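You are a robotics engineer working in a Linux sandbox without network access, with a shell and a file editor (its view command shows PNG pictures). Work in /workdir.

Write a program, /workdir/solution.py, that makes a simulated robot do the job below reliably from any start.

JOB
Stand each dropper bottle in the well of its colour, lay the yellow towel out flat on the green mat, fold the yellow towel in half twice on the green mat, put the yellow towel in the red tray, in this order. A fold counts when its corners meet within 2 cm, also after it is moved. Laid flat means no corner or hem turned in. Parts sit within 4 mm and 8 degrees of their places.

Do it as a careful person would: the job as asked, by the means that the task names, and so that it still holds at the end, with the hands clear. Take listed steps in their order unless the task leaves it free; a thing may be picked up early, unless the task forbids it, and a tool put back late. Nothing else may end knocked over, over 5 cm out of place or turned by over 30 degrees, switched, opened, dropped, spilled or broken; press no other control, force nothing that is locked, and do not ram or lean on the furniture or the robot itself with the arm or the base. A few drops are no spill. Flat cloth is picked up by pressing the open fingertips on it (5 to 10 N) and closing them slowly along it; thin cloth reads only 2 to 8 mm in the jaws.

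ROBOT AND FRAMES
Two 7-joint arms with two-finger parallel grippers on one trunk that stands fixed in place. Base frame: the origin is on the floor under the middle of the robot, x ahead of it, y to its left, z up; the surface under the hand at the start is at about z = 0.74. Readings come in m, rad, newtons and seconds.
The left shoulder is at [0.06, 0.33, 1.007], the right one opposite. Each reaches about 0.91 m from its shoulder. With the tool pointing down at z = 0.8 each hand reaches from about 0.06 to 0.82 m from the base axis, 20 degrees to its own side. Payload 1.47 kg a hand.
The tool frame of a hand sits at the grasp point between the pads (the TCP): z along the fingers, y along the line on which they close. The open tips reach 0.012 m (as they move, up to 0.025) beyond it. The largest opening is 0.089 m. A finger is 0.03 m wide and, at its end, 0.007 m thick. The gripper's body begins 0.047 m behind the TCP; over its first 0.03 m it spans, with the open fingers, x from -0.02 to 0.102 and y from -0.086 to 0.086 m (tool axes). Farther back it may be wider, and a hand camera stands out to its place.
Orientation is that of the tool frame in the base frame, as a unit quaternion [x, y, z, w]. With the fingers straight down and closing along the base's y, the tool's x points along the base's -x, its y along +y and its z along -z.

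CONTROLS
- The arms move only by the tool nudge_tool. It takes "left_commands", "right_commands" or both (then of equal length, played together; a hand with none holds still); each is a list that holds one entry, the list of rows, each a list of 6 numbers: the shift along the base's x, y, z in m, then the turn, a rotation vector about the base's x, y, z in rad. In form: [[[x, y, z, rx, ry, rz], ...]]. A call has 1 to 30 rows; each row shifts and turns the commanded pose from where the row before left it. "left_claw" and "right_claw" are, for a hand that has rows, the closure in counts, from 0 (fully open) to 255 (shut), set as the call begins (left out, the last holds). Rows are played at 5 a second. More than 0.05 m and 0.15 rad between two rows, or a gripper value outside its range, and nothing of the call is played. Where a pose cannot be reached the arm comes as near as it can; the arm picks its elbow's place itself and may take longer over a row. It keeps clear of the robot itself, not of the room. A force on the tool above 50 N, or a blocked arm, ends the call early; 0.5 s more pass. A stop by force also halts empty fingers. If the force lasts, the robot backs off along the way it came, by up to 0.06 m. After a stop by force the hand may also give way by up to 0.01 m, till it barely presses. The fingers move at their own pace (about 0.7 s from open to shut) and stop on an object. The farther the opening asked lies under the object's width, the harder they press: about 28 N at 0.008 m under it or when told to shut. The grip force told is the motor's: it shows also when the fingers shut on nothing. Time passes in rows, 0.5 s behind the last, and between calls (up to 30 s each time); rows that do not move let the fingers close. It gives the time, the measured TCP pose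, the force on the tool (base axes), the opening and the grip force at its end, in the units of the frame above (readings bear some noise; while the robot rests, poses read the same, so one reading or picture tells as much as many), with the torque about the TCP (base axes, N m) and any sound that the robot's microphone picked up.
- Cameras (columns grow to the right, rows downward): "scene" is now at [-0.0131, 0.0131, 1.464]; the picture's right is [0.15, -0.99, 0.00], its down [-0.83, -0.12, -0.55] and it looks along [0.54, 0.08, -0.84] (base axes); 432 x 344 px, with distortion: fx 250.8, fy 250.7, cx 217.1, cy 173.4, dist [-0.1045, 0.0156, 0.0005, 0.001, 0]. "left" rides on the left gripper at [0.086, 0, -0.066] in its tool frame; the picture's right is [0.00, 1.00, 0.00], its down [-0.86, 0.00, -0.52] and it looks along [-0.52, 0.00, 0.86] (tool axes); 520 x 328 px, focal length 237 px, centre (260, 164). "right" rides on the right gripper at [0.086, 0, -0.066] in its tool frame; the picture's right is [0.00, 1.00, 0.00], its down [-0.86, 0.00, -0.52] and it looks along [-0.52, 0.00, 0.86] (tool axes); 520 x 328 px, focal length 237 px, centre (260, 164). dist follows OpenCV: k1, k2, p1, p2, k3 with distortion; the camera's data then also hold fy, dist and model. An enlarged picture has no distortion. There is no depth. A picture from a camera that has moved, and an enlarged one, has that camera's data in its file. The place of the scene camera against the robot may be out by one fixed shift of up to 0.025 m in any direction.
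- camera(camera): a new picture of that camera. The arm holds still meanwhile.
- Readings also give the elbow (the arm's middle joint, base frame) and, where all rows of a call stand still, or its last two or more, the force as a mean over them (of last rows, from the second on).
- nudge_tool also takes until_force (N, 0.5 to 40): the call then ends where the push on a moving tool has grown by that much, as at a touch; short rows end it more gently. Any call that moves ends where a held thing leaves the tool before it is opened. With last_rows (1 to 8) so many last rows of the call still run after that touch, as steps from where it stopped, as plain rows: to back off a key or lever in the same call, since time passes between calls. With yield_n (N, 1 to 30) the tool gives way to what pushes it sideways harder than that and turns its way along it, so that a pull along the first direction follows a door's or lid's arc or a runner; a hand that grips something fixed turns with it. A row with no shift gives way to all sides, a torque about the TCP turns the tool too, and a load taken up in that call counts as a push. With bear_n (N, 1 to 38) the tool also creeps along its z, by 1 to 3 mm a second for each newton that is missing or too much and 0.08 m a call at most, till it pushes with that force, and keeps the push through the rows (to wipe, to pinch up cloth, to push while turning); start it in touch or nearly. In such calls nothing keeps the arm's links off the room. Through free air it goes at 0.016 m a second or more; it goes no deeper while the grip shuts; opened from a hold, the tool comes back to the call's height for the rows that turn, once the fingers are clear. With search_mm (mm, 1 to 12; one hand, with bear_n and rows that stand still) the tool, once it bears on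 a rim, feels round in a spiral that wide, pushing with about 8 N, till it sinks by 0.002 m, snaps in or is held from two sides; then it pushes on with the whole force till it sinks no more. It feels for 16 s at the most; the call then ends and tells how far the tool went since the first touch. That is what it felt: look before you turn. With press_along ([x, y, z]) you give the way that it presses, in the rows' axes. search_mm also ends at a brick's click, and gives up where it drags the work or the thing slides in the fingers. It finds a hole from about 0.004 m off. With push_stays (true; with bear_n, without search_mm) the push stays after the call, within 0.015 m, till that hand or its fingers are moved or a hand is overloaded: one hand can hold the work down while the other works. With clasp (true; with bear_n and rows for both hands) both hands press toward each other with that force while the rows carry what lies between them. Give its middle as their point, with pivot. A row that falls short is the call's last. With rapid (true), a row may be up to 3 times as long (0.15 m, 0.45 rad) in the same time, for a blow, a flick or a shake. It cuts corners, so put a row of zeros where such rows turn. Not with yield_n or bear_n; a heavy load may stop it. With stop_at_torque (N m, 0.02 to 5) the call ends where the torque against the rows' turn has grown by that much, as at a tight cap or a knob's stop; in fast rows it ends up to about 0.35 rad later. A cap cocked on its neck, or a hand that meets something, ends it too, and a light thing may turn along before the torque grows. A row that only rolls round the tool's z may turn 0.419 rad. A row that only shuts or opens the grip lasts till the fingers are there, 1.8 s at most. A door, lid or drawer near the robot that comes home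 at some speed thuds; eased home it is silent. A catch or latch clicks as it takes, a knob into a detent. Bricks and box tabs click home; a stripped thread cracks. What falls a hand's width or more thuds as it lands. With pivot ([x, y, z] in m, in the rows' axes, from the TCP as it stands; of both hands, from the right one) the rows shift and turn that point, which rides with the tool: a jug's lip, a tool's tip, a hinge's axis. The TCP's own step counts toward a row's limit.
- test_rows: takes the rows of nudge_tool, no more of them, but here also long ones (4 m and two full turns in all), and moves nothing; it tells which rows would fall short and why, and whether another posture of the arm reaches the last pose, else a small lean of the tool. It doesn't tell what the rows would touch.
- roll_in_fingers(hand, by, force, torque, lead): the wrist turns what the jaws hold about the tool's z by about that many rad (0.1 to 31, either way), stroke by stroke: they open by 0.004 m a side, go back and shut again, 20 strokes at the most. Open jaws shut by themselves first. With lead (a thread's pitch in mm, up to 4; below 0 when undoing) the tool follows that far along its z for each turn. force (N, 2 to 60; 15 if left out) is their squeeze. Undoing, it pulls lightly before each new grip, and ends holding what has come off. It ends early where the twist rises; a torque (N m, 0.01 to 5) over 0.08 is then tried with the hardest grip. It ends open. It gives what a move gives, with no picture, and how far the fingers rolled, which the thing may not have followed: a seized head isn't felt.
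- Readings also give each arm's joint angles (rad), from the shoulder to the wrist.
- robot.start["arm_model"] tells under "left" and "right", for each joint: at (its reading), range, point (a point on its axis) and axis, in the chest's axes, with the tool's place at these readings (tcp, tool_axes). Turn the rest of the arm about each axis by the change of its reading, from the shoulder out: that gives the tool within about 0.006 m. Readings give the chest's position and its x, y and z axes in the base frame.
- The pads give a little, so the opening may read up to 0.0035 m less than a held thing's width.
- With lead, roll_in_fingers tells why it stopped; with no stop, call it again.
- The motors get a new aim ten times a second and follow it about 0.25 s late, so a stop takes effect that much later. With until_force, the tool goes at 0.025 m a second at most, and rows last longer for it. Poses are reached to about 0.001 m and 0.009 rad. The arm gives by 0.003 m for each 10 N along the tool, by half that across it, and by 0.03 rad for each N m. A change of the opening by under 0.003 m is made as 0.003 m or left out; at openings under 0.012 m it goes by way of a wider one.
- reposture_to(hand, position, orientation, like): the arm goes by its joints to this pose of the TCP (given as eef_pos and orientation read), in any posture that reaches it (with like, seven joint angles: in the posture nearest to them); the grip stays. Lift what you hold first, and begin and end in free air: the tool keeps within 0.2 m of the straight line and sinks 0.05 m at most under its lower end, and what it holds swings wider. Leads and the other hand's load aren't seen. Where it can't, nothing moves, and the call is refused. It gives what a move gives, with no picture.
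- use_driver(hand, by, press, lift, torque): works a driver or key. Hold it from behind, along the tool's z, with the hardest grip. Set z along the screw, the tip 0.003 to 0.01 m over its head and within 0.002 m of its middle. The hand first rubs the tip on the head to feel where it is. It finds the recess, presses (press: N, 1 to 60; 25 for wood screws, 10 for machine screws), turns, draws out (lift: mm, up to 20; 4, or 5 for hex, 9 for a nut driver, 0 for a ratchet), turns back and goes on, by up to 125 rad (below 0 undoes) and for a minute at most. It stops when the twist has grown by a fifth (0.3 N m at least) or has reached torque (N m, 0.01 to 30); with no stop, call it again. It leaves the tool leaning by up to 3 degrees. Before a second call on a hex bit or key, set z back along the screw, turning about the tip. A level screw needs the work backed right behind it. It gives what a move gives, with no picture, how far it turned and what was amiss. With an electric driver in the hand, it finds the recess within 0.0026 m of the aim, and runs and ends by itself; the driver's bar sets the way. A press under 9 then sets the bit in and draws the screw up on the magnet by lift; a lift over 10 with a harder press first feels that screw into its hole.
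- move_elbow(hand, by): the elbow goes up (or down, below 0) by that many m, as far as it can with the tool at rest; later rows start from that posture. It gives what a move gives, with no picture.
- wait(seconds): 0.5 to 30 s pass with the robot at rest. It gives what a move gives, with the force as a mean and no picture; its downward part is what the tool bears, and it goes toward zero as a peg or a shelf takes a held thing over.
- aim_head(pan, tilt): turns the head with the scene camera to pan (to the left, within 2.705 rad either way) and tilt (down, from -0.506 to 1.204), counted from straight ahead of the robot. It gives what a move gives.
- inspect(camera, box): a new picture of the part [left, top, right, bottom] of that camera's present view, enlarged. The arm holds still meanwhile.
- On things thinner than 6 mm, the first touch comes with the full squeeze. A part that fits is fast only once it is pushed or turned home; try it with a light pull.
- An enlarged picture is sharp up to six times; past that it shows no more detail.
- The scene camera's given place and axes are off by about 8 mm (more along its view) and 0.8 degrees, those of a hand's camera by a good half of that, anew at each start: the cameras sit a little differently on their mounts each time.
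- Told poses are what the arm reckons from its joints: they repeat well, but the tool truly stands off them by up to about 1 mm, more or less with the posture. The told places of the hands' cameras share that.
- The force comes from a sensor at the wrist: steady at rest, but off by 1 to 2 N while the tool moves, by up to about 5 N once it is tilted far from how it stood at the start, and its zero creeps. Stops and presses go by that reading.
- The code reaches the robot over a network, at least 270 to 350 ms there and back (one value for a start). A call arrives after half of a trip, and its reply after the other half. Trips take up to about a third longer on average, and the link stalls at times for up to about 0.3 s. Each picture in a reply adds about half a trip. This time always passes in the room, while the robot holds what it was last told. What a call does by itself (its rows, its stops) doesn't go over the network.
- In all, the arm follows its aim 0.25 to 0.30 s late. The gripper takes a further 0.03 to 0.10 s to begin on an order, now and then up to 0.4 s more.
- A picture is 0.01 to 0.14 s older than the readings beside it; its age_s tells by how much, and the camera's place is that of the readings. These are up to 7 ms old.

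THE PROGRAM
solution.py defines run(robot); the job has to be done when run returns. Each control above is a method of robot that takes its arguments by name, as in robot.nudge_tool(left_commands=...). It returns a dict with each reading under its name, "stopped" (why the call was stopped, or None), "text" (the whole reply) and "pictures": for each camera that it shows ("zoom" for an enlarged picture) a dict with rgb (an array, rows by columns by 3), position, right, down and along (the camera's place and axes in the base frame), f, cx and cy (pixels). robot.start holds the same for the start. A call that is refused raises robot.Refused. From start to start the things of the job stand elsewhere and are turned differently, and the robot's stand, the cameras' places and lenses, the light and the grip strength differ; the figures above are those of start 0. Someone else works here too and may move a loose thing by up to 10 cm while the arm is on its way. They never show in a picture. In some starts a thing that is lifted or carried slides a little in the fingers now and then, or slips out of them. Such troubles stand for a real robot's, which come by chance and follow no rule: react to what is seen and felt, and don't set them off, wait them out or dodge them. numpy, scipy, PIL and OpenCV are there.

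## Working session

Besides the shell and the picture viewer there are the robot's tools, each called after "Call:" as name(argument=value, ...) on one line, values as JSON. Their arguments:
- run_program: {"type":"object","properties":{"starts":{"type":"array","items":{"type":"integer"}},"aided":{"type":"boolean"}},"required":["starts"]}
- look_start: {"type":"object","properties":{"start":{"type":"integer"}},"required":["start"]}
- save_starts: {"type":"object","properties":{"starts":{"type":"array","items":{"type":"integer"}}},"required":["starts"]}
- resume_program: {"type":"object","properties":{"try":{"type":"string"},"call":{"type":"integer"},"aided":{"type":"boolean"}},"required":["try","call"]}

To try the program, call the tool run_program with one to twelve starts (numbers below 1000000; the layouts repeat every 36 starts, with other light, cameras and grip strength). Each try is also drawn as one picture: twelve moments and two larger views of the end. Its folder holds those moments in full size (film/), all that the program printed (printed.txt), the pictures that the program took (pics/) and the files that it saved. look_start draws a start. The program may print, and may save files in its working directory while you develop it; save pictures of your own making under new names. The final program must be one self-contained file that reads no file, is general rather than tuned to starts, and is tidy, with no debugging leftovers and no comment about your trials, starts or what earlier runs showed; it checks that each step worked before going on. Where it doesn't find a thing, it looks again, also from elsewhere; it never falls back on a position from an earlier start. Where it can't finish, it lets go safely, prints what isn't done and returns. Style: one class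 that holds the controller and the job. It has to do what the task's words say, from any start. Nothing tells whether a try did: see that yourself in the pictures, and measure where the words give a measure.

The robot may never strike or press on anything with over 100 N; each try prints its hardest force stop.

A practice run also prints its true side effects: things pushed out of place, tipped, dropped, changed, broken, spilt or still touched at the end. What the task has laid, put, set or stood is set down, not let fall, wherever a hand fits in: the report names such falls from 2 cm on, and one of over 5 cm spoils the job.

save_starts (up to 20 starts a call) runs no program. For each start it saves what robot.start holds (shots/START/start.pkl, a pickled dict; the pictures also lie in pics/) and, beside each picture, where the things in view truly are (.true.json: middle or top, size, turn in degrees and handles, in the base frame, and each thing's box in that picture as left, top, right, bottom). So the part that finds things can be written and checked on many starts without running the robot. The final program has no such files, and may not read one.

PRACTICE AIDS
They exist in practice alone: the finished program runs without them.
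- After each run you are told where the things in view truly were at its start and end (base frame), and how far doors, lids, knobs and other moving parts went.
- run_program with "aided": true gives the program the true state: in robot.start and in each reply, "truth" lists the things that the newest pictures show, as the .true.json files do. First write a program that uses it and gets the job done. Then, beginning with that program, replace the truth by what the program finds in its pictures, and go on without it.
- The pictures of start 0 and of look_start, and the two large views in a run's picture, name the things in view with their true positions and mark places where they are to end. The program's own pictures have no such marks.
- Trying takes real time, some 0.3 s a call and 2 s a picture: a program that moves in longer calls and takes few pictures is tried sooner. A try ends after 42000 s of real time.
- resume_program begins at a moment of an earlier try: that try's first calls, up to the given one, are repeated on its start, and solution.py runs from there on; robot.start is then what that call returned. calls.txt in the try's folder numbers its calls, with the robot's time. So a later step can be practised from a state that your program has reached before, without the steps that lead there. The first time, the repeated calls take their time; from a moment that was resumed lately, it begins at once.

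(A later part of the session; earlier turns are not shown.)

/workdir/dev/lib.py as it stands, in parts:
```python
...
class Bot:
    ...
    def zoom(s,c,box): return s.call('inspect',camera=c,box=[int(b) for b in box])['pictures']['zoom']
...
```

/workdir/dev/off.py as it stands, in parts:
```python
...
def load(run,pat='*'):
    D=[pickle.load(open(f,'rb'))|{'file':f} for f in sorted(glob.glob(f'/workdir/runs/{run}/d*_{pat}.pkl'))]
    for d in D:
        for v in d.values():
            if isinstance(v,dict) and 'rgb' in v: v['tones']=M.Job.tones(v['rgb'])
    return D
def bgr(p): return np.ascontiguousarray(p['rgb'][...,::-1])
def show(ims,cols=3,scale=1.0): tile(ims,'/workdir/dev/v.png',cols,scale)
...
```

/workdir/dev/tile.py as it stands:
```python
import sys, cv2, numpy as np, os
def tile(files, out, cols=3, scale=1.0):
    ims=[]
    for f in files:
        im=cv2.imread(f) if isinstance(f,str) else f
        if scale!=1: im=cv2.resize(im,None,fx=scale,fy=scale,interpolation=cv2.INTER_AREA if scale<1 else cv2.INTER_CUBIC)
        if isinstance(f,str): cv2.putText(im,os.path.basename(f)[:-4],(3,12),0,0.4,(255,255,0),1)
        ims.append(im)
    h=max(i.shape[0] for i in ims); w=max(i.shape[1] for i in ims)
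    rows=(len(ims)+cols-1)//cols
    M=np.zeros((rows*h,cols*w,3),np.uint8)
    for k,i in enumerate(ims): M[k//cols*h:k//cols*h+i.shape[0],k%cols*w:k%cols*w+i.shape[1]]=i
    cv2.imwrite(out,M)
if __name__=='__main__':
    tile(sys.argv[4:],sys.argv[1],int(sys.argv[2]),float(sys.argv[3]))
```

Call:
run_program(starts=[5,8,18,23,2,4,7,10,12,14,16,17], aided=true)

```text
start 5: the program ran to its end; ended at 131 s after 80 calls; force stops 0; side effects: dropper white is still touched; picture: runs/026_start5/film.png
truly, at the start (base frame, m): red dropper bottle middle [0.216, 0.239, 0.778], turned -6.0 degrees; orange dropper bottle middle [0.244, 0.368, 0.778], turned -54.0 degrees; yellow dropper bottle middle [0.309, 0.412, 0.778], turned 176.0 degrees; green dropper bottle middle [0.374, 0.357, 0.778], turned 13.0 degrees; teal dropper bottle middle [0.537, 0.418, 0.778], turned -140.0 degrees; blue dropper bottle middle [0.209, 0.302, 0.778], turned -87.0 degrees; purple dropper bottle middle [0.369, 0.254, 0.778], turned 15.0 degrees; pink dropper bottle middle [0.421, 0.389, 0.778], turned -73.0 degrees; brown dropper bottle middle [0.315, 0.345, 0.778], turned 62.0 degrees; black dropper bottle middle [0.427, 0.32, 0.778], turned -160.0 degrees; white dropper bottle middle [0.285, 0.289, 0.778], turned -49.0 degrees; yellow towel middle [0.317, -0.28, 0.756], its own corners [[0.242, -0.353, 0.741], [0.305, -0.321, 0.741], [0.329, -0.268, 0.79], [0.219, -0.265, 0.747]], 20% lying open; green mat top [0.41, 0.025, 0.742], turned -90.0 degrees; red tray top [0.58, -0.315, 0.744], turned -95.0 degrees; bottle stand middle [0.53, 0.3, 0.767], turned -90.0 degrees
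truly, at the end (base frame, m): red dropper bottle middle [0.216, 0.239, 0.778], turned -6.0 degrees; orange dropper bottle middle [0.244, 0.368, 0.778], turned -54.0 degrees; yellow dropper bottle middle [0.309, 0.412, 0.778], turned 176.0 degrees; green dropper bottle middle [0.374, 0.357, 0.778], turned 13.0 degrees; teal dropper bottle middle [0.537, 0.418, 0.778], turned -140.0 degrees; blue dropper bottle middle [0.209, 0.302, 0.778], turned -87.0 degrees; purple dropper bottle middle [0.369, 0.254, 0.778], turned 15.0 degrees; pink dropper bottle middle [0.421, 0.389, 0.778], turned -73.0 degrees; brown dropper bottle middle [0.315, 0.345, 0.778], turned 62.0 degrees; black dropper bottle middle [0.427, 0.32, 0.778], turned -160.0 degrees; white dropper bottle middle [0.478, 0.26, 0.807], turned -49.0 degrees; yellow towel middle [0.317, -0.28, 0.756], its own corners [[0.242, -0.353, 0.741], [0.305, -0.321, 0.741], [0.329, -0.268, 0.79], [0.219, -0.265, 0.747]], 20% lying open; green mat top [0.41, 0.025, 0.742], turned -90.0 degrees; red tray top [0.58, -0.315, 0.744], turned -95.0 degrees; bottle stand middle [0.53, 0.3, 0.767], turned -90.0 degrees; red tray middle [0.58, -0.315, 0.754], turned -95.0 degrees

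start 8: the program ran to its end; ended at 147 s after 85 calls; force stops 0; side effects: dropper black is still touched; picture: runs/026_start8/film.png
truly, at the start (base frame, m): red dropper bottle middle [0.519, 0.384, 0.778], turned -96.0 degrees; orange dropper bottle middle [0.773, 0.418, 0.778], turned -101.0 degrees; yellow dropper bottle middle [0.428, 0.273, 0.778], turned 58.0 degrees; green dropper bottle middle [0.611, 0.422, 0.778], turned 102.0 degrees; teal dropper bottle middle [0.564, 0.331, 0.778], turned -78.0 degrees; blue dropper bottle middle [0.6, 0.249, 0.778], turned -164.0 degrees; purple dropper bottle middle [0.542, 0.24, 0.778], turned 34.0 degrees; pink dropper bottle middle [0.421, 0.335, 0.778], turned 146.0 degrees; brown dropper bottle middle [0.477, 0.289, 0.778], turned -72.0 degrees; black dropper bottle middle [0.474, 0.424, 0.778], turned 109.0 degrees; white dropper bottle middle [0.422, 0.416, 0.778], turned 40.0 degrees; yellow towel middle [0.496, -0.256, 0.755], its own corners [[0.433, -0.358, 0.743], [0.5, -0.327, 0.743], [0.511, -0.214, 0.741], [0.4, -0.252, 0.741]], 25% lying open; green mat top [0.61, 0.025, 0.742], turned -90.0 degrees; red tray top [0.842, -0.269, 0.744], turned -66.0 degrees; bottle stand middle [0.73, 0.3, 0.767], turned -90.0 degrees
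truly, at the end (base frame, m): red dropper bottle middle [0.519, 0.384, 0.778], turned -96.0 degrees; orange dropper bottle middle [0.773, 0.418, 0.778], turned -101.0 degrees; yellow dropper bottle middle [0.428, 0.273, 0.778], turned 58.0 degrees; green dropper bottle middle [0.611, 0.422, 0.778], turned 102.0 degrees; blue dropper bottle middle [0.6, 0.249, 0.778], turned -164.0 degrees; pink dropper bottle middle [0.421, 0.335, 0.778], turned 146.0 degrees; brown dropper bottle middle [0.477, 0.289, 0.778], turned -72.0 degrees; black dropper bottle middle [0.678, 0.302, 0.806], turned 140.0 degrees; white dropper bottle middle [0.684, 0.258, 0.786], turned 71.0 degrees; yellow towel middle [0.496, -0.256, 0.755], its own corners [[0.433, -0.358, 0.743], [0.5, -0.327, 0.743], [0.511, -0.214, 0.741], [0.4, -0.252, 0.741]], 25% lying open; green mat top [0.61, 0.025, 0.742], turned -90.0 degrees; red tray top [0.842, -0.269, 0.744], turned -66.0 degrees; bottle stand middle [0.73, 0.3, 0.767], turned -90.0 degrees

start 18: the program ran to its end; ended at 296 s after 168 calls; force stops 0; side effects: dropper teal is still touched; picture: runs/026_start18/film.png
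truly, at the start (base frame, m): red dropper bottle middle [0.531, 0.238, 0.778], turned 178.0 degrees; orange dropper bottle middle [0.829, 0.432, 0.778], turned -26.0 degrees; yellow dropper bottle middle [0.616, 0.286, 0.778], turned 35.0 degrees; green dropper bottle middle [0.548, 0.354, 0.778], turned 46.0 degrees; teal dropper bottle middle [0.731, 0.243, 0.778], turned 147.0 degrees; blue dropper bottle middle [0.602, 0.37, 0.778], turned -133.0 degrees; purple dropper bottle middle [0.672, 0.252, 0.778], turned 179.0 degrees; pink dropper bottle middle [0.704, 0.383, 0.778], turned -146.0 degrees; brown dropper bottle middle [0.568, 0.434, 0.778], turned 23.0 degrees; black dropper bottle middle [0.675, 0.304, 0.778], turned -168.0 degrees; white dropper bottle middle [0.758, 0.415, 0.778], turned 171.0 degrees; yellow towel middle [0.61, -0.271, 0.758], its own corners [[0.53, -0.353, 0.741], [0.611, -0.285, 0.741], [0.617, -0.291, 0.797], [0.512, -0.256, 0.741]], 21% lying open; green mat top [0.71, 0.025, 0.742], turned -90.0 degrees; red tray top [0.896, -0.296, 0.744], turned -82.0 degrees; bottle stand middle [0.83, 0.3, 0.767], turned -90.0 degrees
truly, at the end (base frame, m): red dropper bottle middle [0.531, 0.238, 0.778], turned 178.0 degrees; orange dropper bottle middle [0.829, 0.432, 0.778], turned -26.0 degrees; yellow dropper bottle middle [0.616, 0.286, 0.778], turned 35.0 degrees; green dropper bottle middle [0.548, 0.354, 0.778], turned 46.0 degrees; teal dropper bottle middle [0.827, 0.362, 0.823], turned 147.0 degrees; blue dropper bottle middle [0.831, 0.321, 0.802], turned -134.0 degrees; purple dropper bottle middle [0.83, 0.279, 0.802], turned 178.0 degrees; pink dropper bottle middle [0.83, 0.236, 0.802], turned -146.0 degrees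; brown dropper bottle middle [0.784, 0.342, 0.786], turned -10.0 degrees; black dropper bottle middle [0.784, 0.3, 0.786], turned -167.0 degrees; white dropper bottle middle [0.758, 0.415, 0.778], turned 171.0 degrees; yellow towel middle [0.61, -0.271, 0.758], its own corners [[0.53, -0.353, 0.741], [0.611, -0.285, 0.741], [0.617, -0.291, 0.797], [0.512, -0.256, 0.741]], 21% lying open; green mat top [0.71, 0.025, 0.742], turned -90.0 degrees; red tray top [0.896, -0.296, 0.744], turned -82.0 degrees; bottle stand middle [0.83, 0.3, 0.767], turned -90.0 degrees

start 23: the program ran to its end; ended at 120 s after 72 calls; force stops 0; side effects: dropper white is still touched; picture: runs/026_start23/film.png
truly, at the start (base frame, m): red dropper bottle middle [0.599, 0.41, 0.778], turned 89.0 degrees; orange dropper bottle middle [0.678, 0.349, 0.778], turned -40.0 degrees; yellow dropper bottle middle [0.663, 0.259, 0.778], turned 168.0 degrees; green dropper bottle middle [0.555, 0.352, 0.778], turned -75.0 degrees; teal dropper bottle middle [0.514, 0.283, 0.778], turned -82.0 degrees; blue dropper bottle middle [0.509, 0.405, 0.778], turned 34.0 degrees; purple dropper bottle middle [0.472, 0.351, 0.778], turned 135.0 degrees; pink dropper bottle middle [0.497, 0.23, 0.778], turned -15.0 degrees; brown dropper bottle middle [0.625, 0.329, 0.778], turned 130.0 degrees; black dropper bottle middle [0.565, 0.234, 0.778], turned -7.0 degrees; white dropper bottle middle [0.665, 0.401, 0.778], turned -39.0 degrees; yellow towel middle [0.572, -0.218, 0.759], its own corners [[0.497, -0.291, 0.741], [0.561, -0.259, 0.741], [0.583, -0.218, 0.787], [0.494, -0.196, 0.759]], 21% lying open; green mat top [0.66, 0.025, 0.742], turned -90.0 degrees;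 red tray top [0.847, -0.286, 0.744], turned -72.0 degrees; bottle stand middle [0.78, 0.3, 0.767], turned -90.0 degrees
truly, at the end (base frame, m): red dropper bottle middle [0.599, 0.41, 0.778], turned 89.0 degrees; orange dropper bottle middle [0.678, 0.349, 0.778], turned -40.0 degrees; yellow dropper bottle middle [0.663, 0.259, 0.778], turned 168.0 degrees; green dropper bottle middle [0.555, 0.352, 0.778], turned -75.0 degrees; teal dropper bottle middle [0.514, 0.283, 0.778], turned -82.0 degrees; blue dropper bottle middle [0.509, 0.405, 0.778], turned 34.0 degrees; pink dropper bottle middle [0.497, 0.23, 0.778], turned -15.0 degrees; brown dropper bottle middle [0.625, 0.329, 0.778], turned 130.0 degrees; black dropper bottle middle [0.565, 0.234, 0.778], turned -7.0 degrees; white dropper bottle middle [0.727, 0.257, 0.807], turned -38.0 degrees; yellow towel middle [0.572, -0.218, 0.759], its own corners [[0.497, -0.291, 0.741], [0.561, -0.259, 0.741], [0.583, -0.218, 0.787], [0.494, -0.196, 0.759]], 21% lying open; green mat top [0.66, 0.025, 0.742], turned -90.0 degrees; red tray top [0.847, -0.286, 0.744], turned -72.0 degrees; bottle stand middle [0.78, 0.3, 0.767], turned -90.0 degrees

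start 2: the program ran to its end; ended at 429 s after 210 calls; force stops 0; side effects: none; picture: runs/026_start2/film.png
truly, at the start (base frame, m): red dropper bottle middle [0.609, 0.254, 0.778], turned 2.0 degrees; orange dropper bottle middle [0.596, 0.367, 0.778], turned 6.0 degrees; yellow dropper bottle middle [0.525, 0.366, 0.778], turned -158.0 degrees; green dropper bottle middle [0.446, 0.299, 0.778], turned 112.0 degrees; teal dropper bottle middle [0.599, 0.306, 0.778], turned -94.0 degrees; blue dropper bottle middle [0.462, 0.233, 0.778], turned 77.0 degrees; purple dropper bottle middle [0.56, 0.24, 0.778], turned -115.0 degrees; pink dropper bottle middle [0.472, 0.348, 0.778], turned 179.0 degrees; brown dropper bottle middle [0.54, 0.305, 0.778], turned -154.0 degrees; black dropper bottle middle [0.525, 0.434, 0.778], turned 66.0 degrees; white dropper bottle middle [0.707, 0.435, 0.778], turned 177.0 degrees; yellow towel middle [0.511, -0.268, 0.758], its own corners [[0.422, -0.332, 0.741], [0.493, -0.307, 0.741], [0.529, -0.272, 0.786], [0.415, -0.262, 0.77]], 22% lying open; green mat top [0.61, 0.025, 0.742], turned -90.0 degrees; red tray top [0.797, -0.317, 0.744], turned -68.0 degrees; bottle stand middle [0.73, 0.3, 0.767], turned -90.0 degrees
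truly, at the end (base frame, m): red dropper bottle middle [0.609, 0.254, 0.778], turned 2.0 degrees; orange dropper bottle middle [0.596, 0.367, 0.778], turned 6.0 degrees; yellow dropper bottle middle [0.525, 0.366, 0.778], turned -158.0 degrees; green dropper bottle middle [0.446, 0.299, 0.778], turned 112.0 degrees; teal dropper bottle middle [0.599, 0.306, 0.778], turned -94.0 degrees; blue dropper bottle middle [0.462, 0.233, 0.778], turned 77.0 degrees; purple dropper bottle middle [0.56, 0.24, 0.778], turned -115.0 degrees; pink dropper bottle middle [0.472, 0.348, 0.778], turned 179.0 degrees; brown dropper bottle middle [0.54, 0.305, 0.778], turned -154.0 degrees; black dropper bottle middle [0.525, 0.434, 0.778], turned 66.0 degrees; white dropper bottle middle [0.707, 0.435, 0.778], turned 177.0 degrees; yellow towel middle [0.63, 0.032, 0.746], its own corners [[0.79, -0.099, 0.743], [0.509, -0.1, 0.753], [0.48, 0.155, 0.744], [0.748, 0.193, 0.743]], 87% lying open; green mat top [0.61, 0.025, 0.742], turned -90.0 degrees; red tray top [0.797, -0.317, 0.744], turned -68.0 degrees

start 4: the program ran to its end; ended at 364 s after 167 calls; force stops 0; side effects: painting towel on the floor; picture: runs/026_start4/film.png
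truly, at the start (base frame, m): red dropper bottle middle [0.649, 0.422, 0.778], turned 78.0 degrees; orange dropper bottle middle [0.68, 0.325, 0.778], turned 135.0 degrees; yellow dropper bottle middle [0.558, 0.332, 0.778], turned -135.0 degrees; green dropper bottle middle [0.763, 0.532, 0.778], turned -2.0 degrees; teal dropper bottle middle [0.56, 0.489, 0.778], turned 125.0 degrees; blue dropper bottle middle [0.588, 0.433, 0.778], turned -115.0 degrees; purple dropper bottle middle [0.478, 0.491, 0.778], turned 53.0 degrees; pink dropper bottle middle [0.468, 0.336, 0.778], turned 138.0 degrees; brown dropper bottle middle [0.638, 0.495, 0.778], turned 138.0 degrees; black dropper bottle middle [0.49, 0.388, 0.778], turned 178.0 degrees; white dropper bottle middle [0.584, 0.557, 0.778], turned 120.0 degrees; yellow towel middle [0.57, -0.155, 0.758], its own corners [[0.481, -0.218, 0.741], [0.548, -0.2, 0.741], [0.58, -0.161, 0.785], [0.488, -0.13, 0.77]], 21% lying open; green mat top [0.66, 0.125, 0.742], turned -90.0 degrees; red tray top [0.841, -0.21, 0.744], turned -76.0 degrees
truly, at the end (base frame, m): red dropper bottle middle [0.649, 0.422, 0.778], turned 78.0 degrees; orange dropper bottle middle [0.68, 0.325, 0.778], turned 135.0 degrees; yellow dropper bottle middle [0.558, 0.332, 0.778], turned -135.0 degrees; green dropper bottle middle [0.763, 0.532, 0.778], turned -2.0 degrees; teal dropper bottle middle [0.56, 0.489, 0.778], turned 125.0 degrees; blue dropper bottle middle [0.588, 0.433, 0.778], turned -115.0 degrees; purple dropper bottle middle [0.478, 0.491, 0.778], turned 53.0 degrees; pink dropper bottle middle [0.468, 0.336, 0.778], turned 138.0 degrees; brown dropper bottle middle [0.638, 0.495, 0.778], turned 138.0 degrees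; black dropper bottle middle [0.49, 0.388, 0.778], turned 178.0 degrees; white dropper bottle middle [0.584, 0.557, 0.778], turned 120.0 degrees; yellow towel middle [0.439, -0.024, 0.014], its own corners [[0.473, -0.128, 0.031], [0.543, -0.008, 0.022], [0.332, -0.056, 0.004], [0.309, -0.02, 0.011]], 30% lying open; green mat top [0.66, 0.125, 0.742], turned -90.0 degrees

start 7: the program ran to its end; ended at 447 s after 193 calls; force stops 0; side effects: none; picture: runs/026_start7/film.png
truly, at the start (base frame, m): red dropper bottle middle [0.604, 0.47, 0.778], turned 114.0 degrees; orange dropper bottle middle [0.507, 0.357, 0.778], turned 118.0 degrees; yellow dropper bottle middle [0.54, 0.309, 0.778], turned -2.0 degrees; green dropper bottle middle [0.536, 0.415, 0.778], turned 39.0 degrees; teal dropper bottle middle [0.601, 0.313, 0.778], turned -116.0 degrees; blue dropper bottle middle [0.473, 0.477, 0.778], turned -56.0 degrees; purple dropper bottle middle [0.687, 0.471, 0.778], turned -126.0 degrees; pink dropper bottle middle [0.48, 0.299, 0.778], turned -113.0 degrees; brown dropper bottle middle [0.623, 0.388, 0.778], turned 160.0 degrees; black dropper bottle middle [0.672, 0.319, 0.778], turned -80.0 degrees; white dropper bottle middle [0.532, 0.485, 0.778], turned 53.0 degrees; yellow towel middle [0.565, -0.231, 0.755], its own corners [[0.474, -0.314, 0.741], [0.545, -0.3, 0.741], [0.596, -0.176, 0.741], [0.468, -0.229, 0.742]], 26% lying open; green mat top [0.66, 0.075, 0.742], turned -90.0 degrees; red tray top [0.823, -0.279, 0.744], turned -83.0 degrees; bottle stand middle [0.78, 0.35, 0.767], turned -90.0 degrees
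truly, at the end (base frame, m): red dropper bottle middle [0.604, 0.47, 0.778], turned 114.0 degrees; orange dropper bottle middle [0.507, 0.357, 0.778], turned 118.0 degrees; yellow dropper bottle middle [0.54, 0.309, 0.778], turned -2.0 degrees; green dropper bottle middle [0.536, 0.415, 0.778], turned 39.0 degrees; teal dropper bottle middle [0.601, 0.313, 0.778], turned -116.0 degrees; blue dropper bottle middle [0.473, 0.477, 0.778], turned -56.0 degrees; purple dropper bottle middle [0.687, 0.471, 0.778], turned -126.0 degrees; pink dropper bottle middle [0.48, 0.299, 0.778], turned -113.0 degrees; brown dropper bottle middle [0.623, 0.388, 0.778], turned 160.0 degrees; black dropper bottle middle [0.672, 0.319, 0.778], turned -80.0 degrees; white dropper bottle middle [0.532, 0.485, 0.778], turned 53.0 degrees; yellow towel middle [0.662, 0.073, 0.746], its own corners [[0.803, -0.069, 0.754], [0.794, 0.21, 0.756], [0.51, 0.21, 0.743], [0.556, -0.066, 0.743]], 85% lying open; green mat top [0.66, 0.075, 0.742], turned -90.0 degrees; red tray top [0.823, -0.279, 0.744], turned -83.0 degrees

start 10: the program ran to its end; ended at 455 s after 207 calls; force stops 0; side effects: none; picture: runs/026_start10/film.png
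truly, at the start (base frame, m): red dropper bottle middle [0.434, 0.311, 0.778], turned -115.0 degrees; orange dropper bottle middle [0.359, 0.261, 0.778], turned -176.0 degrees; yellow dropper bottle middle [0.369, 0.323, 0.778], turned 43.0 degrees; green dropper bottle middle [0.305, 0.254, 0.778], turned 133.0 degrees; teal dropper bottle middle [0.494, 0.283, 0.778], turned -92.0 degrees; blue dropper bottle middle [0.32, 0.304, 0.778], turned 101.0 degrees; purple dropper bottle middle [0.401, 0.245, 0.778], turned -176.0 degrees; pink dropper bottle middle [0.419, 0.409, 0.778], turned -104.0 degrees; brown dropper bottle middle [0.582, 0.443, 0.778], turned 31.0 degrees; black dropper bottle middle [0.47, 0.376, 0.778], turned -30.0 degrees; white dropper bottle middle [0.52, 0.359, 0.778], turned -147.0 degrees; yellow towel middle [0.412, -0.269, 0.759], its own corners [[0.319, -0.329, 0.742], [0.388, -0.326, 0.741], [0.434, -0.228, 0.741], [0.316, -0.225, 0.752]], 19% lying open; green mat top [0.51, 0.025, 0.742], turned -90.0 degrees; red tray top [0.664, -0.307, 0.744], turned -97.0 degrees; bottle stand middle [0.63, 0.3, 0.767], turned -90.0 degrees; red tray middle [0.664, -0.307, 0.754], turned -97.0 degrees
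truly, at the end (base frame, m): red dropper bottle middle [0.434, 0.311, 0.778], turned -115.0 degrees; orange dropper bottle middle [0.359, 0.261, 0.778], turned -176.0 degrees; yellow dropper bottle middle [0.369, 0.323, 0.778], turned 43.0 degrees; green dropper bottle middle [0.305, 0.254, 0.778], turned 133.0 degrees; teal dropper bottle middle [0.494, 0.283, 0.778], turned -92.0 degrees; blue dropper bottle middle [0.32, 0.304, 0.778], turned 101.0 degrees; purple dropper bottle middle [0.401, 0.245, 0.778], turned -176.0 degrees; pink dropper bottle middle [0.419, 0.409, 0.778], turned -104.0 degrees; brown dropper bottle middle [0.582, 0.443, 0.778], turned 31.0 degrees; black dropper bottle middle [0.47, 0.376, 0.778], turned -30.0 degrees; white dropper bottle middle [0.52, 0.359, 0.778], turned -147.0 degrees; yellow towel middle [0.505, 0.034, 0.745], its own corners [[0.36, -0.107, 0.744], [0.359, 0.127, 0.747], [0.63, 0.122, 0.743], [0.65, -0.106, 0.743]], 86% lying open; green mat top [0.51, 0.025, 0.742], turned -90.0 degrees; red tray top [0.664, -0.307, 0.744], turned -97.0 degrees; bottle stand middle [0.63, 0.3, 0.767], turned -90.0 degrees

start 12: the program ran to its end; ended at 432 s after 205 calls; force stops 0; side effects: none; picture: runs/026_start12/film.png
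truly, at the start (base frame, m): red dropper bottle middle [0.417, 0.333, 0.778], turned -88.0 degrees; orange dropper bottle middle [0.41, 0.282, 0.778], turned 73.0 degrees; yellow dropper bottle middle [0.424, 0.227, 0.778], turned -171.0 degrees; green dropper bottle middle [0.377, 0.231, 0.778], turned 40.0 degrees; teal dropper bottle middle [0.483, 0.35, 0.778], turned 43.0 degrees; blue dropper bottle middle [0.475, 0.284, 0.778], turned 111.0 degrees; purple dropper bottle middle [0.317, 0.358, 0.778], turned 118.0 degrees; pink dropper bottle middle [0.329, 0.292, 0.778], turned 85.0 degrees; brown dropper bottle middle [0.522, 0.274, 0.778], turned 90.0 degrees; black dropper bottle middle [0.404, 0.436, 0.778], turned -48.0 degrees; white dropper bottle middle [0.459, 0.44, 0.778], turned 144.0 degrees; yellow towel middle [0.406, -0.256, 0.76], its own corners [[0.325, -0.334, 0.742], [0.402, -0.314, 0.742], [0.42, -0.21, 0.741], [0.305, -0.234, 0.75]], 19% lying open; green mat top [0.51, 0.025, 0.742], turned -90.0 degrees; red tray top [0.701, -0.312, 0.744], turned -72.0 degrees; bottle stand middle [0.63, 0.3, 0.767], turned -90.0 degrees; red tray middle [0.701, -0.312, 0.754], turned -72.0 degrees
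truly, at the end (base frame, m): red dropper bottle middle [0.417, 0.333, 0.778], turned -88.0 degrees; orange dropper bottle middle [0.41, 0.282, 0.778], turned 73.0 degrees; yellow dropper bottle middle [0.424, 0.227, 0.778], turned -171.0 degrees; green dropper bottle middle [0.377, 0.231, 0.778], turned 40.0 degrees; teal dropper bottle middle [0.483, 0.35, 0.778], turned 43.0 degrees; blue dropper bottle middle [0.475, 0.284, 0.778], turned 111.0 degrees; purple dropper bottle middle [0.317, 0.358, 0.778], turned 118.0 degrees; pink dropper bottle middle [0.329, 0.292, 0.778], turned 85.0 degrees; brown dropper bottle middle [0.522, 0.274, 0.778], turned 90.0 degrees; black dropper bottle middle [0.404, 0.436, 0.778], turned -48.0 degrees; white dropper bottle middle [0.459, 0.44, 0.778], turned 144.0 degrees; yellow towel middle [0.513, 0.021, 0.745], its own corners [[0.369, 0.17, 0.744], [0.373, -0.126, 0.743], [0.633, -0.124, 0.743], [0.623, 0.165, 0.743]], 89% lying open; green mat top [0.51, 0.025, 0.742], turned -90.0 degrees; bottle stand middle [0.63, 0.3, 0.767], turned -90.0 degrees

start 14: the program ran to its end; ended at 433 s after 207 calls; force stops 0; side effects: none; picture: runs/026_start14/film.png
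truly, at the start (base frame, m): red dropper bottle middle [0.358, 0.354, 0.778], turned -98.0 degrees; orange dropper bottle middle [0.41, 0.363, 0.778], turned 123.0 degrees; yellow dropper bottle middle [0.324, 0.398, 0.778], turned -77.0 degrees; green dropper bottle middle [0.207, 0.187, 0.778], turned 109.0 degrees; teal dropper bottle middle [0.256, 0.422, 0.778], turned 94.0 degrees; blue dropper bottle middle [0.229, 0.242, 0.778], turned -114.0 degrees; purple dropper bottle middle [0.281, 0.274, 0.778], turned 23.0 degrees; pink dropper bottle middle [0.226, 0.371, 0.778], turned 128.0 degrees; brown dropper bottle middle [0.329, 0.268, 0.778], turned -6.0 degrees; black dropper bottle middle [0.298, 0.339, 0.778], turned -64.0 degrees; white dropper bottle middle [0.376, 0.42, 0.778], turned -127.0 degrees; yellow towel middle [0.302, -0.298, 0.763], its own corners [[0.248, -0.404, 0.741], [0.316, -0.358, 0.746], [0.308, -0.25, 0.741], [0.205, -0.321, 0.78]], 19% lying open; green mat top [0.41, 0.025, 0.742], turned -90.0 degrees; red tray top [0.573, -0.305, 0.744], turned -104.0 degrees; bottle stand middle [0.53, 0.3, 0.767], turned -90.0 degrees; red tray middle [0.573, -0.305, 0.754], turned -104.0 degrees
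truly, at the end (base frame, m): red dropper bottle middle [0.358, 0.354, 0.778], turned -98.0 degrees; orange dropper bottle middle [0.41, 0.363, 0.778], turned 123.0 degrees; yellow dropper bottle middle [0.324, 0.398, 0.778], turned -77.0 degrees; green dropper bottle middle [0.207, 0.187, 0.778], turned 109.0 degrees; teal dropper bottle middle [0.256, 0.422, 0.778], turned 94.0 degrees; blue dropper bottle middle [0.229, 0.242, 0.778], turned -114.0 degrees; purple dropper bottle middle [0.281, 0.274, 0.778], turned 23.0 degrees; pink dropper bottle middle [0.226, 0.371, 0.778], turned 128.0 degrees; brown dropper bottle middle [0.329, 0.268, 0.778], turned -6.0 degrees; black dropper bottle middle [0.298, 0.339, 0.778], turned -64.0 degrees; white dropper bottle middle [0.376, 0.42, 0.778], turned -127.0 degrees; yellow towel middle [0.415, 0.031, 0.748], its own corners [[0.517, 0.167, 0.743], [0.37, 0.174, 0.743], [0.343, -0.11, 0.743], [0.496, -0.103, 0.743]], 65% lying open; green mat top [0.41, 0.025, 0.742], turned -90.0 degrees; red tray top [0.573, -0.305, 0.744], turned -104.0 degrees; bottle stand middle [0.53, 0.3, 0.767], turned -90.0 degrees

start 16: the program ran to its end; ended at 442 s after 200 calls; force stops 0; side effects: none; picture: runs/026_start16/film.png
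truly, at the start (base frame, m): red dropper bottle middle [0.613, 0.299, 0.778], turned -161.0 degrees; orange dropper bottle middle [0.421, 0.389, 0.778], turned 96.0 degrees; yellow dropper bottle middle [0.469, 0.334, 0.778], turned 101.0 degrees; green dropper bottle middle [0.49, 0.395, 0.778], turned -47.0 degrees; teal dropper bottle middle [0.547, 0.409, 0.778], turned 59.0 degrees; blue dropper bottle middle [0.503, 0.462, 0.778], turned -105.0 degrees; purple dropper bottle middle [0.521, 0.296, 0.778], turned -97.0 degrees; pink dropper bottle middle [0.598, 0.464, 0.778], turned 169.0 degrees; brown dropper bottle middle [0.697, 0.481, 0.778], turned 15.0 degrees; black dropper bottle middle [0.536, 0.345, 0.778], turned 146.0 degrees; white dropper bottle middle [0.625, 0.404, 0.778], turned 134.0 degrees; yellow towel middle [0.518, -0.213, 0.757], its own corners [[0.424, -0.29, 0.741], [0.493, -0.282, 0.742], [0.546, -0.162, 0.741], [0.428, -0.192, 0.741]], 25% lying open; green mat top [0.61, 0.075, 0.742], turned -90.0 degrees; red tray top [0.769, -0.259, 0.744], turned -79.0 degrees; red tray middle [0.769, -0.259, 0.754], turned -79.0 degrees
truly, at the end (base frame, m): red dropper bottle middle [0.613, 0.299, 0.778], turned -161.0 degrees; orange dropper bottle middle [0.421, 0.389, 0.778], turned 96.0 degrees; yellow dropper bottle middle [0.469, 0.334, 0.778], turned 101.0 degrees; green dropper bottle middle [0.49, 0.395, 0.778], turned -47.0 degrees; teal dropper bottle middle [0.547, 0.409, 0.778], turned 59.0 degrees; blue dropper bottle middle [0.503, 0.462, 0.778], turned -105.0 degrees; purple dropper bottle middle [0.521, 0.296, 0.778], turned -97.0 degrees; pink dropper bottle middle [0.598, 0.464, 0.778], turned 169.0 degrees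; brown dropper bottle middle [0.697, 0.481, 0.778], turned 15.0 degrees; black dropper bottle middle [0.536, 0.345, 0.778], turned 146.0 degrees; white dropper bottle middle [0.625, 0.404, 0.778], turned 134.0 degrees; yellow towel middle [0.608, 0.046, 0.744], its own corners [[0.492, 0.185, 0.743], [0.46, -0.046, 0.743], [0.749, -0.048, 0.743], [0.759, 0.182, 0.743]], 88% lying open; green mat top [0.61, 0.075, 0.742], turned -90.0 degrees; red tray top [0.769, -0.259, 0.744], turned -79.0 degrees

start 17: the program ran to its end; ended at 396 s after 186 calls; force stops 0; side effects: none; picture: runs/026_start17/film.png
truly, at the start (base frame, m): red dropper bottle middle [0.672, 0.436, 0.778], turned 166.0 degrees; orange dropper bottle middle [0.554, 0.282, 0.778], turned 145.0 degrees; yellow dropper bottle middle [0.618, 0.386, 0.778], turned 174.0 degrees; green dropper bottle middle [0.496, 0.299, 0.778], turned -175.0 degrees; teal dropper bottle middle [0.665, 0.227, 0.778], turned 25.0 degrees; blue dropper bottle middle [0.608, 0.269, 0.778], turned 134.0 degrees; purple dropper bottle middle [0.667, 0.294, 0.778], turned -83.0 degrees; pink dropper bottle middle [0.473, 0.398, 0.778], turned 92.0 degrees; brown dropper bottle middle [0.552, 0.366, 0.778], turned 114.0 degrees; black dropper bottle middle [0.536, 0.431, 0.778], turned 148.0 degrees; white dropper bottle middle [0.621, 0.335, 0.778], turned 105.0 degrees; yellow towel middle [0.551, -0.275, 0.755], its own corners [[0.453, -0.335, 0.741], [0.526, -0.321, 0.741], [0.565, -0.272, 0.766], [0.476, -0.249, 0.764]], 22% lying open; green mat top [0.66, 0.025, 0.742], turned -90.0 degrees; red tray top [0.844, -0.307, 0.744], turned -90.0 degrees
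truly, at the end (base frame, m): red dropper bottle middle [0.672, 0.436, 0.778], turned 166.0 degrees; orange dropper bottle middle [0.554, 0.282, 0.778], turned 145.0 degrees; yellow dropper bottle middle [0.618, 0.386, 0.778], turned 174.0 degrees; green dropper bottle middle [0.496, 0.299, 0.778], turned -175.0 degrees; teal dropper bottle middle [0.665, 0.227, 0.778], turned 25.0 degrees; blue dropper bottle middle [0.608, 0.269, 0.778], turned 134.0 degrees; purple dropper bottle middle [0.667, 0.294, 0.778], turned -83.0 degrees; pink dropper bottle middle [0.473, 0.398, 0.778], turned 92.0 degrees; brown dropper bottle middle [0.552, 0.366, 0.778], turned 114.0 degrees; black dropper bottle middle [0.536, 0.431, 0.778], turned 148.0 degrees; white dropper bottle middle [0.621, 0.335, 0.778], turned 105.0 degrees; yellow towel middle [0.636, 0.006, 0.748], its own corners [[0.525, 0.124, 0.743], [0.509, -0.091, 0.744], [0.771, -0.119, 0.756], [0.742, 0.158, 0.743]], 75% lying open; green mat top [0.66, 0.025, 0.742], turned -90.0 degrees; red tray top [0.844, -0.307, 0.744], turned -90.0 degrees
```

```bash
cd /workdir; ls runs | tail -12; cut -c1-170 runs/026_start8/log.txt | head -70
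```

```text
026_start10
026_start12
026_start14
026_start16
026_start17
026_start18
026_start2
026_start23
026_start4
026_start5
026_start7
026_start8
[27 t=54 r=150] survey True [0.60919385 0.0245063 ]
[31 t=61 r=169] stand True [0.72899187 0.29952553 0.73742247] -0.0009664211803018201
[39 t=74 r=203] found 10
[42 t=80 r=218] aim white err [-1.2  0.7] coarse [-4.8  5.5] tilt 0.00
[47 t=90 r=249]   well shift [-1.6  0.6] foot-exp [-0.6  1. ] foot-true [-2.5  0.7 -0.8] tilt 0 w 0.0168
[50 t=97 r=270]   touch after 8.3/11 F[0.0, 0.1, -0.2]
[52 t=99 r=278] racked white [ 2.6 -0.2 44.8] tilt 0
[54 t=102 r=287] aim black err [-1.4  0.8] coarse [-0.8 -0.5] tilt 0.00
[59 t=111 r=315]   well shift [ 0.2 -0.2] foot-exp [3.2 0. ] foot-true [ 1.3 -0.9 -1.2] tilt 1 w 0.0173
[61 t=115 r=327]   touch after 4.5/9 F[-0.1, -0.1, 0.3]
[63 t=116 r=333]   well shift [0. 0.] foot-exp [3.4 0.4] foot-true [ 4.3  0.1 -1. ] tilt 1 w 0.0168
[65 t=120 r=345]   touch after 3.5/9 F[0.1, 0.4, 0.0]
[68 t=124 r=359]   touch after 3.4/9 F[-0.5, 0.1, 0.2]
[71 t=128 r=374]   touch after 3.8/9 F[-0.4, -0.3, 0.1]
[74 t=133 r=389]   touch after 3.9/9 F[0.2, 0.5, -0.1]
[77 t=137 r=404]   touch after 3.9/9 F[0.3, 0.5, 0.1]
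[80 t=141 r=419]   touch after 3.3/9 F[0.0, 0.3, 0.2]
[83 t=146 r=432]   touch after 3.4/9 F[0.0, 0.3, -0.2]
[84 t=147 r=436] FAILED black {'name': 'black dropper bottle', 'centre': [0.678, 0.302, 0.807], 'size': [0.025, 0.025, 0.077], 'yaw': 140.0, 'tilt': 2, 'foot_top_z': [0.7
```

```bash
cd /workdir
for k in 5 23 18; do echo == $k; cut -c1-150 runs/026_start$k/log.txt | grep -v "touch after [34]" | head -42; done
```

```text
== 5
[33 t=59 r=173] survey True [0.40987188 0.02491954]
[38 t=67 r=197] stand True [0.52981597 0.30044004 0.73818442] 0.0005009990810087925
[46 t=80 r=231] found 10
[49 t=85 r=245] aim white err [-1.9  1. ] coarse [-3.1 -2.1] tilt 0.01
[54 t=94 r=274]   well shift [-0.8  0.2] foot-exp [3.8 0. ] foot-true [ 1.9  0.6 -0.8] tilt 1 w 0.0168
[56 t=98 r=286]   touch after 5.0/9 F[0.2, 0.1, 0.0]
[58 t=100 r=291]   well shift [0.2 0.2] foot-exp [ 3.2 -0.2] foot-true [ 5.5  0.7 -0.7] tilt 1 w 0.0168
[60 t=103 r=302]   touch after 5.3/9 F[0.1, 0.0, 0.2]
[66 t=112 r=331]   touch after 5.3/9 F[0.1, 0.0, 0.3]
[69 t=116 r=345]   touch after 5.5/9 F[-0.1, -0.1, 0.3]
[78 t=129 r=389]   touch after 5.2/9 F[0.1, 0.0, -0.4]
[79 t=130 r=392] FAILED white {'name': 'white dropper bottle', 'centre': [0.478, 0.26, 0.807], 'size': [0.025, 0.025, 0.077], 'yaw': -49.0, 'tilt': 3,
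== 23
[29 t=53 r=151] survey True [0.65948425 0.02499829]
[33 t=58 r=167] stand True [0.779215   0.29918902 0.73871761] 0.001700828841651549
[39 t=69 r=195] found 11
[41 t=73 r=205] aim white err [-1.5 -1.1] coarse [-0.5  2. ] tilt 0.00
[46 t=82 r=232]   well shift [-0.4 -0.8] foot-exp [3.8 0. ] foot-true [ 2.5  0.2 -0.4] tilt 1 w 0.0166
[48 t=86 r=244]   touch after 5.1/9 F[0.2, 0.0, 0.8]
[50 t=87 r=249]   well shift [0.  0.4] foot-exp [3.2 0.4] foot-true [ 5.4 -0.2 -0.5] tilt 1 w 0.0166
[55 t=96 r=278]   touch after 5.4/9 F[0.3, -0.1, 0.4]
[70 t=118 r=356]   touch after 5.0/9 F[0.3, 0.0, 0.6]
[71 t=119 r=360] FAILED white {'name': 'white dropper bottle', 'centre': [0.727, 0.257, 0.807], 'size': [0.025, 0.025, 0.077], 'yaw': -38.0, 'tilt': 2
== 18
[30 t=58 r=164] survey True [0.71048208 0.02451297]
[36 t=68 r=193] stand True [0.83062769 0.29953175 0.73803819] 0.003353492395946318
   (41 nudge_tool) the left forearm leant on something, up to 20 N / stopped in row 4 (left hand): the arm was blocked (forearm on something outside);
[41 t=80 r=222] found 10
[44 t=85 r=236] aim white NONE coarse [-277.5 -139.5] tilt 0.25
[44 t=85 r=236] FAILED white {'name': 'white dropper bottle', 'centre': [0.758, 0.415, 0.778], 'size': [0.025, 0.025, 0.077], 'yaw': 171.0, 'tilt': 0,
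[57 t=108 r=294] aim white NONE coarse [-277.5 -141.5] tilt 0.25
[57 t=108 r=294] FAILED white {'name': 'white dropper bottle', 'centre': [0.758, 0.415, 0.778], 'size': [0.025, 0.025, 0.077], 'yaw': 171.0, 'tilt': 0
[70 t=131 r=355] aim black err [-0.2  0.1] coarse [-2.5 -0.5] tilt 0.25
[75 t=139 r=379]   well shift [-0.6  0.2] foot-exp [-0.2 -1. ] foot-true [-0.2 -0.6 -1.3] tilt 0 w 0.0168
[79 t=146 r=403]   touch after 0.0/12 F[-0.2, 0.2, 1.1]
[81 t=149 r=411] racked black [-0.   0.4 44.2] tilt 0
[83 t=152 r=422] aim brown err [ 1.4 -0.8] coarse [ 3.5 -2.5] tilt 0.50
[88 t=162 r=455]   well shift [0.8 0. ] foot-exp [-0.4  1. ] foot-true [ 0.3  0.1 -2.2] tilt 2 w 0.0168
[92 t=169 r=479]   touch after 0.0/12 F[-0.3, 0.4, 1.1]
[94 t=172 r=487] racked brown [-0.7  0.4 44.2] tilt 0
[96 t=174 r=495] aim pink err [-0.2 -0.2] coarse [-1.5  1.5] tilt 0.50
[101 t=184 r=522]   well shift [-0.6  0.2] foot-exp [0.6 0.4] foot-true [ 0.4  0.7 -1.6] tilt 1 w 0.0168
[105 t=191 r=547]   touch after 0.0/12 F[0.6, 1.2, 0.6]
[107 t=194 r=555] racked pink [-0.4 -0.9 44.3] tilt 0
[109 t=197 r=565] aim purple err [ 3.2 -0.5] coarse [ 1.5 -1.5] tilt 0.50
[114 t=206 r=593]   well shift [ 0.2 -0.2] foot-exp [ 0.  -1.2] foot-true [ 2.7 -0.4 -0.5] tilt 0 w 0.0168
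[116 t=211 r=605]   touch after 5.8/9 F[0.1, 0.2, -0.4]
[118 t=212 r=611]   well shift [ 0.2 -0.4] foot-exp [1.4 0.8] foot-true [ 3.9 -0.5 -0.8] tilt 2 w 0.0168
[121 t=218 r=631]   touch after 9.6/11 F[1.2, 0.5, 1.5]
[123 t=221 r=639] racked purple [-0.7  0.7 44.3] tilt 0
[125 t=224 r=648] aim blue err [-0.  -0.3] coarse [-0.5 -0.5] tilt 0.50
[130 t=235 r=675]   well shift [0. 0.] foot-exp [0.2 0.6] foot-true [ 0.5  0.2 -1. ] tilt 1 w 0.0168
[133 t=241 r=699]   touch after 10.3/11 F[-0.1, 0.1, 0.5]
[135 t=244 r=709] racked blue [ 0.4  0.7 44.3] tilt 0
[137 t=247 r=717] aim teal err [ 1.4 -0.3] coarse [ 1.5 -2.5] tilt 0.50
[142 t=257 r=746]   well shift [-0.2  0.2] foot-exp [1.4 0.8] foot-true [ 2.9  1.4 -1. ] tilt 0 w 0.0168
[144 t=261 r=758]   touch after 5.0/9 F[0.2, 0.2, 0.4]
[146 t=262 r=763]   well shift [0.2 0. ] foot-exp [1.8 0. ] foot-true [ 4.6  1.3 -1.2] tilt 0 w 0.0168
[148 t=266 r=774]   touch after 5.2/9 F[0.1, 0.0, 0.4]
[151 t=271 r=788]   touch after 5.0/9 F[0.4, 0.0, 0.2]
[157 t=280 r=816]   touch after 5.6/9 F[0.3, 0.1, 0.5]
[160 t=285 r=831]   touch after 5.5/9 F[0.1, 0.1, 0.3]
[167 t=296 r=865] FAILED teal {'name': 'teal dropper bottle', 'centre': [0.827, 0.362, 0.822], 'size': [0.025, 0.025, 0.077], 'yaw': 147.0, 'tilt': 0,
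```

```bash
cd /workdir/dev; python3 - <<'E'
from off import *
ims=[]
for k,idx in ((8,(2,3,4,5)),(5,(2,3,4)),(23,(2,3))):
    D=load(f'026_start{k}','zoom')
    ims+=[bgr(D[i]['pic']) for i in idx if i<len(D)]
show(ims,3,1)
E
```

```text
(no output)
```

View /workdir/dev/v.png

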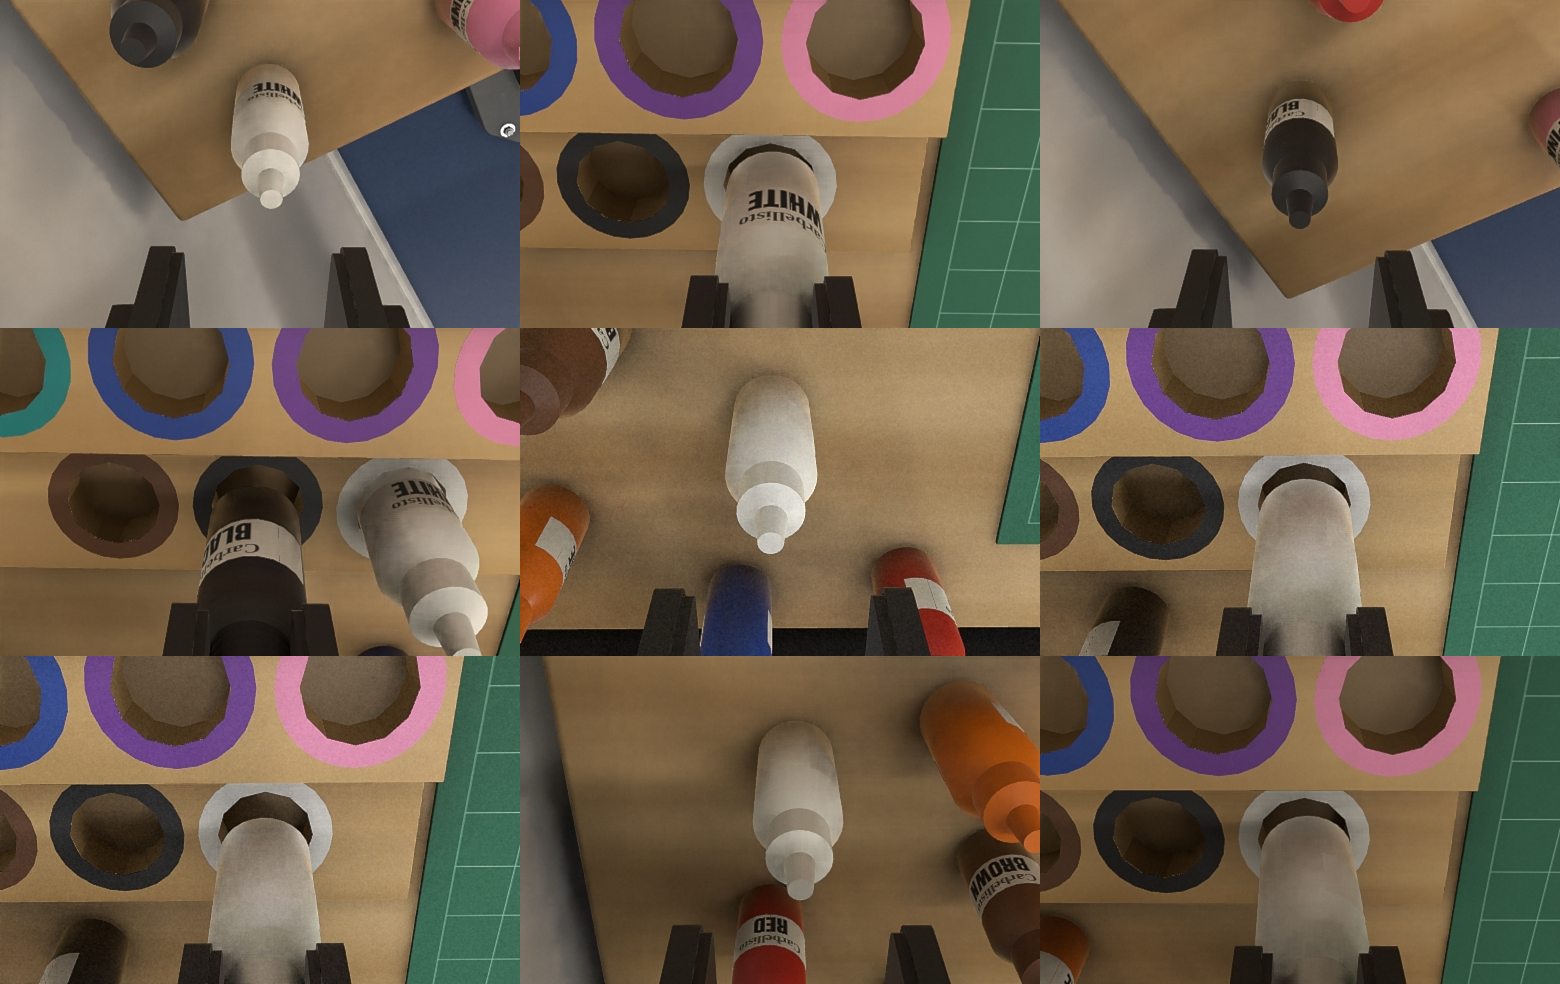

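```bash
cd /workdir; ls runs/026_start18/pics | head -40 | tr '\n' ' '; sed -n 36,44p runs/026_start18/calls.txt | cut -c1-330; cd dev; python3 - <<'E'
from off import *
ims=[]
for k in (18,8,5):
    F=sorted(glob.glob(f'/workdir/runs/026_start{k}/pics/*left.png'))
    Z=sorted(glob.glob(f'/workdir/runs/026_start{k}/pics/*zoom.png'))
    n=Z[1].split('/')[-1][:3]
    F=[f for f in F if f.split('/')[-1][:3]>n][:3]; print(F)
    ims+=[cv2.imread(f) for f in F]
show(ims,3,1)
E
```

```text
000_left.json 000_left.png 000_right.json 000_right.png 000_scene.json 000_scene.png 001_left.json 001_left.png 002_right.json 002_right.png 007_scene.json 007_scene.png 009_right.json 009_right.png 012_right.json 012_right.png 016_right.json 016_right.png 018_right.json 018_right.png 021_right.json 021_right.png 025_left.json 025_left.png 027_left.json 027_left.png 031_left.json 031_left.png 035_left.json 035_left.png 037_left.json 037_left.png 041_zoom.json 041_zoom.png 045_zoom.json 045_zoom.png 047_left.json 047_left.png 050_left.json 050_left.png 36 68.4 s inspect
37 72.6 s nudge_tool
38 72.9 s camera
39 76.7 s nudge_tool
40 77.0 s camera
41 79.9 s nudge_tool
42 83.3 s reposture_to
43 85.0 s nudge_tool
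44 85.3 s inspect
['/workdir/runs/026_start18/pics/047_left.png', '/workdir/runs/026_start18/pics/050_left.png', '/workdir/runs/026_start18/pics/056_left.png']
['/workdir/runs/026_start8/pics/042_left.png', '/workdir/runs/026_start8/pics/046_left.png', '/workdir/runs/026_start8/pics/049_left.png']
['/workdir/runs/026_start5/pics/052_left.png', '/workdir/runs/026_start5/pics/056_left.png', '/workdir/runs/026_start5/pics/058_left.png']
```

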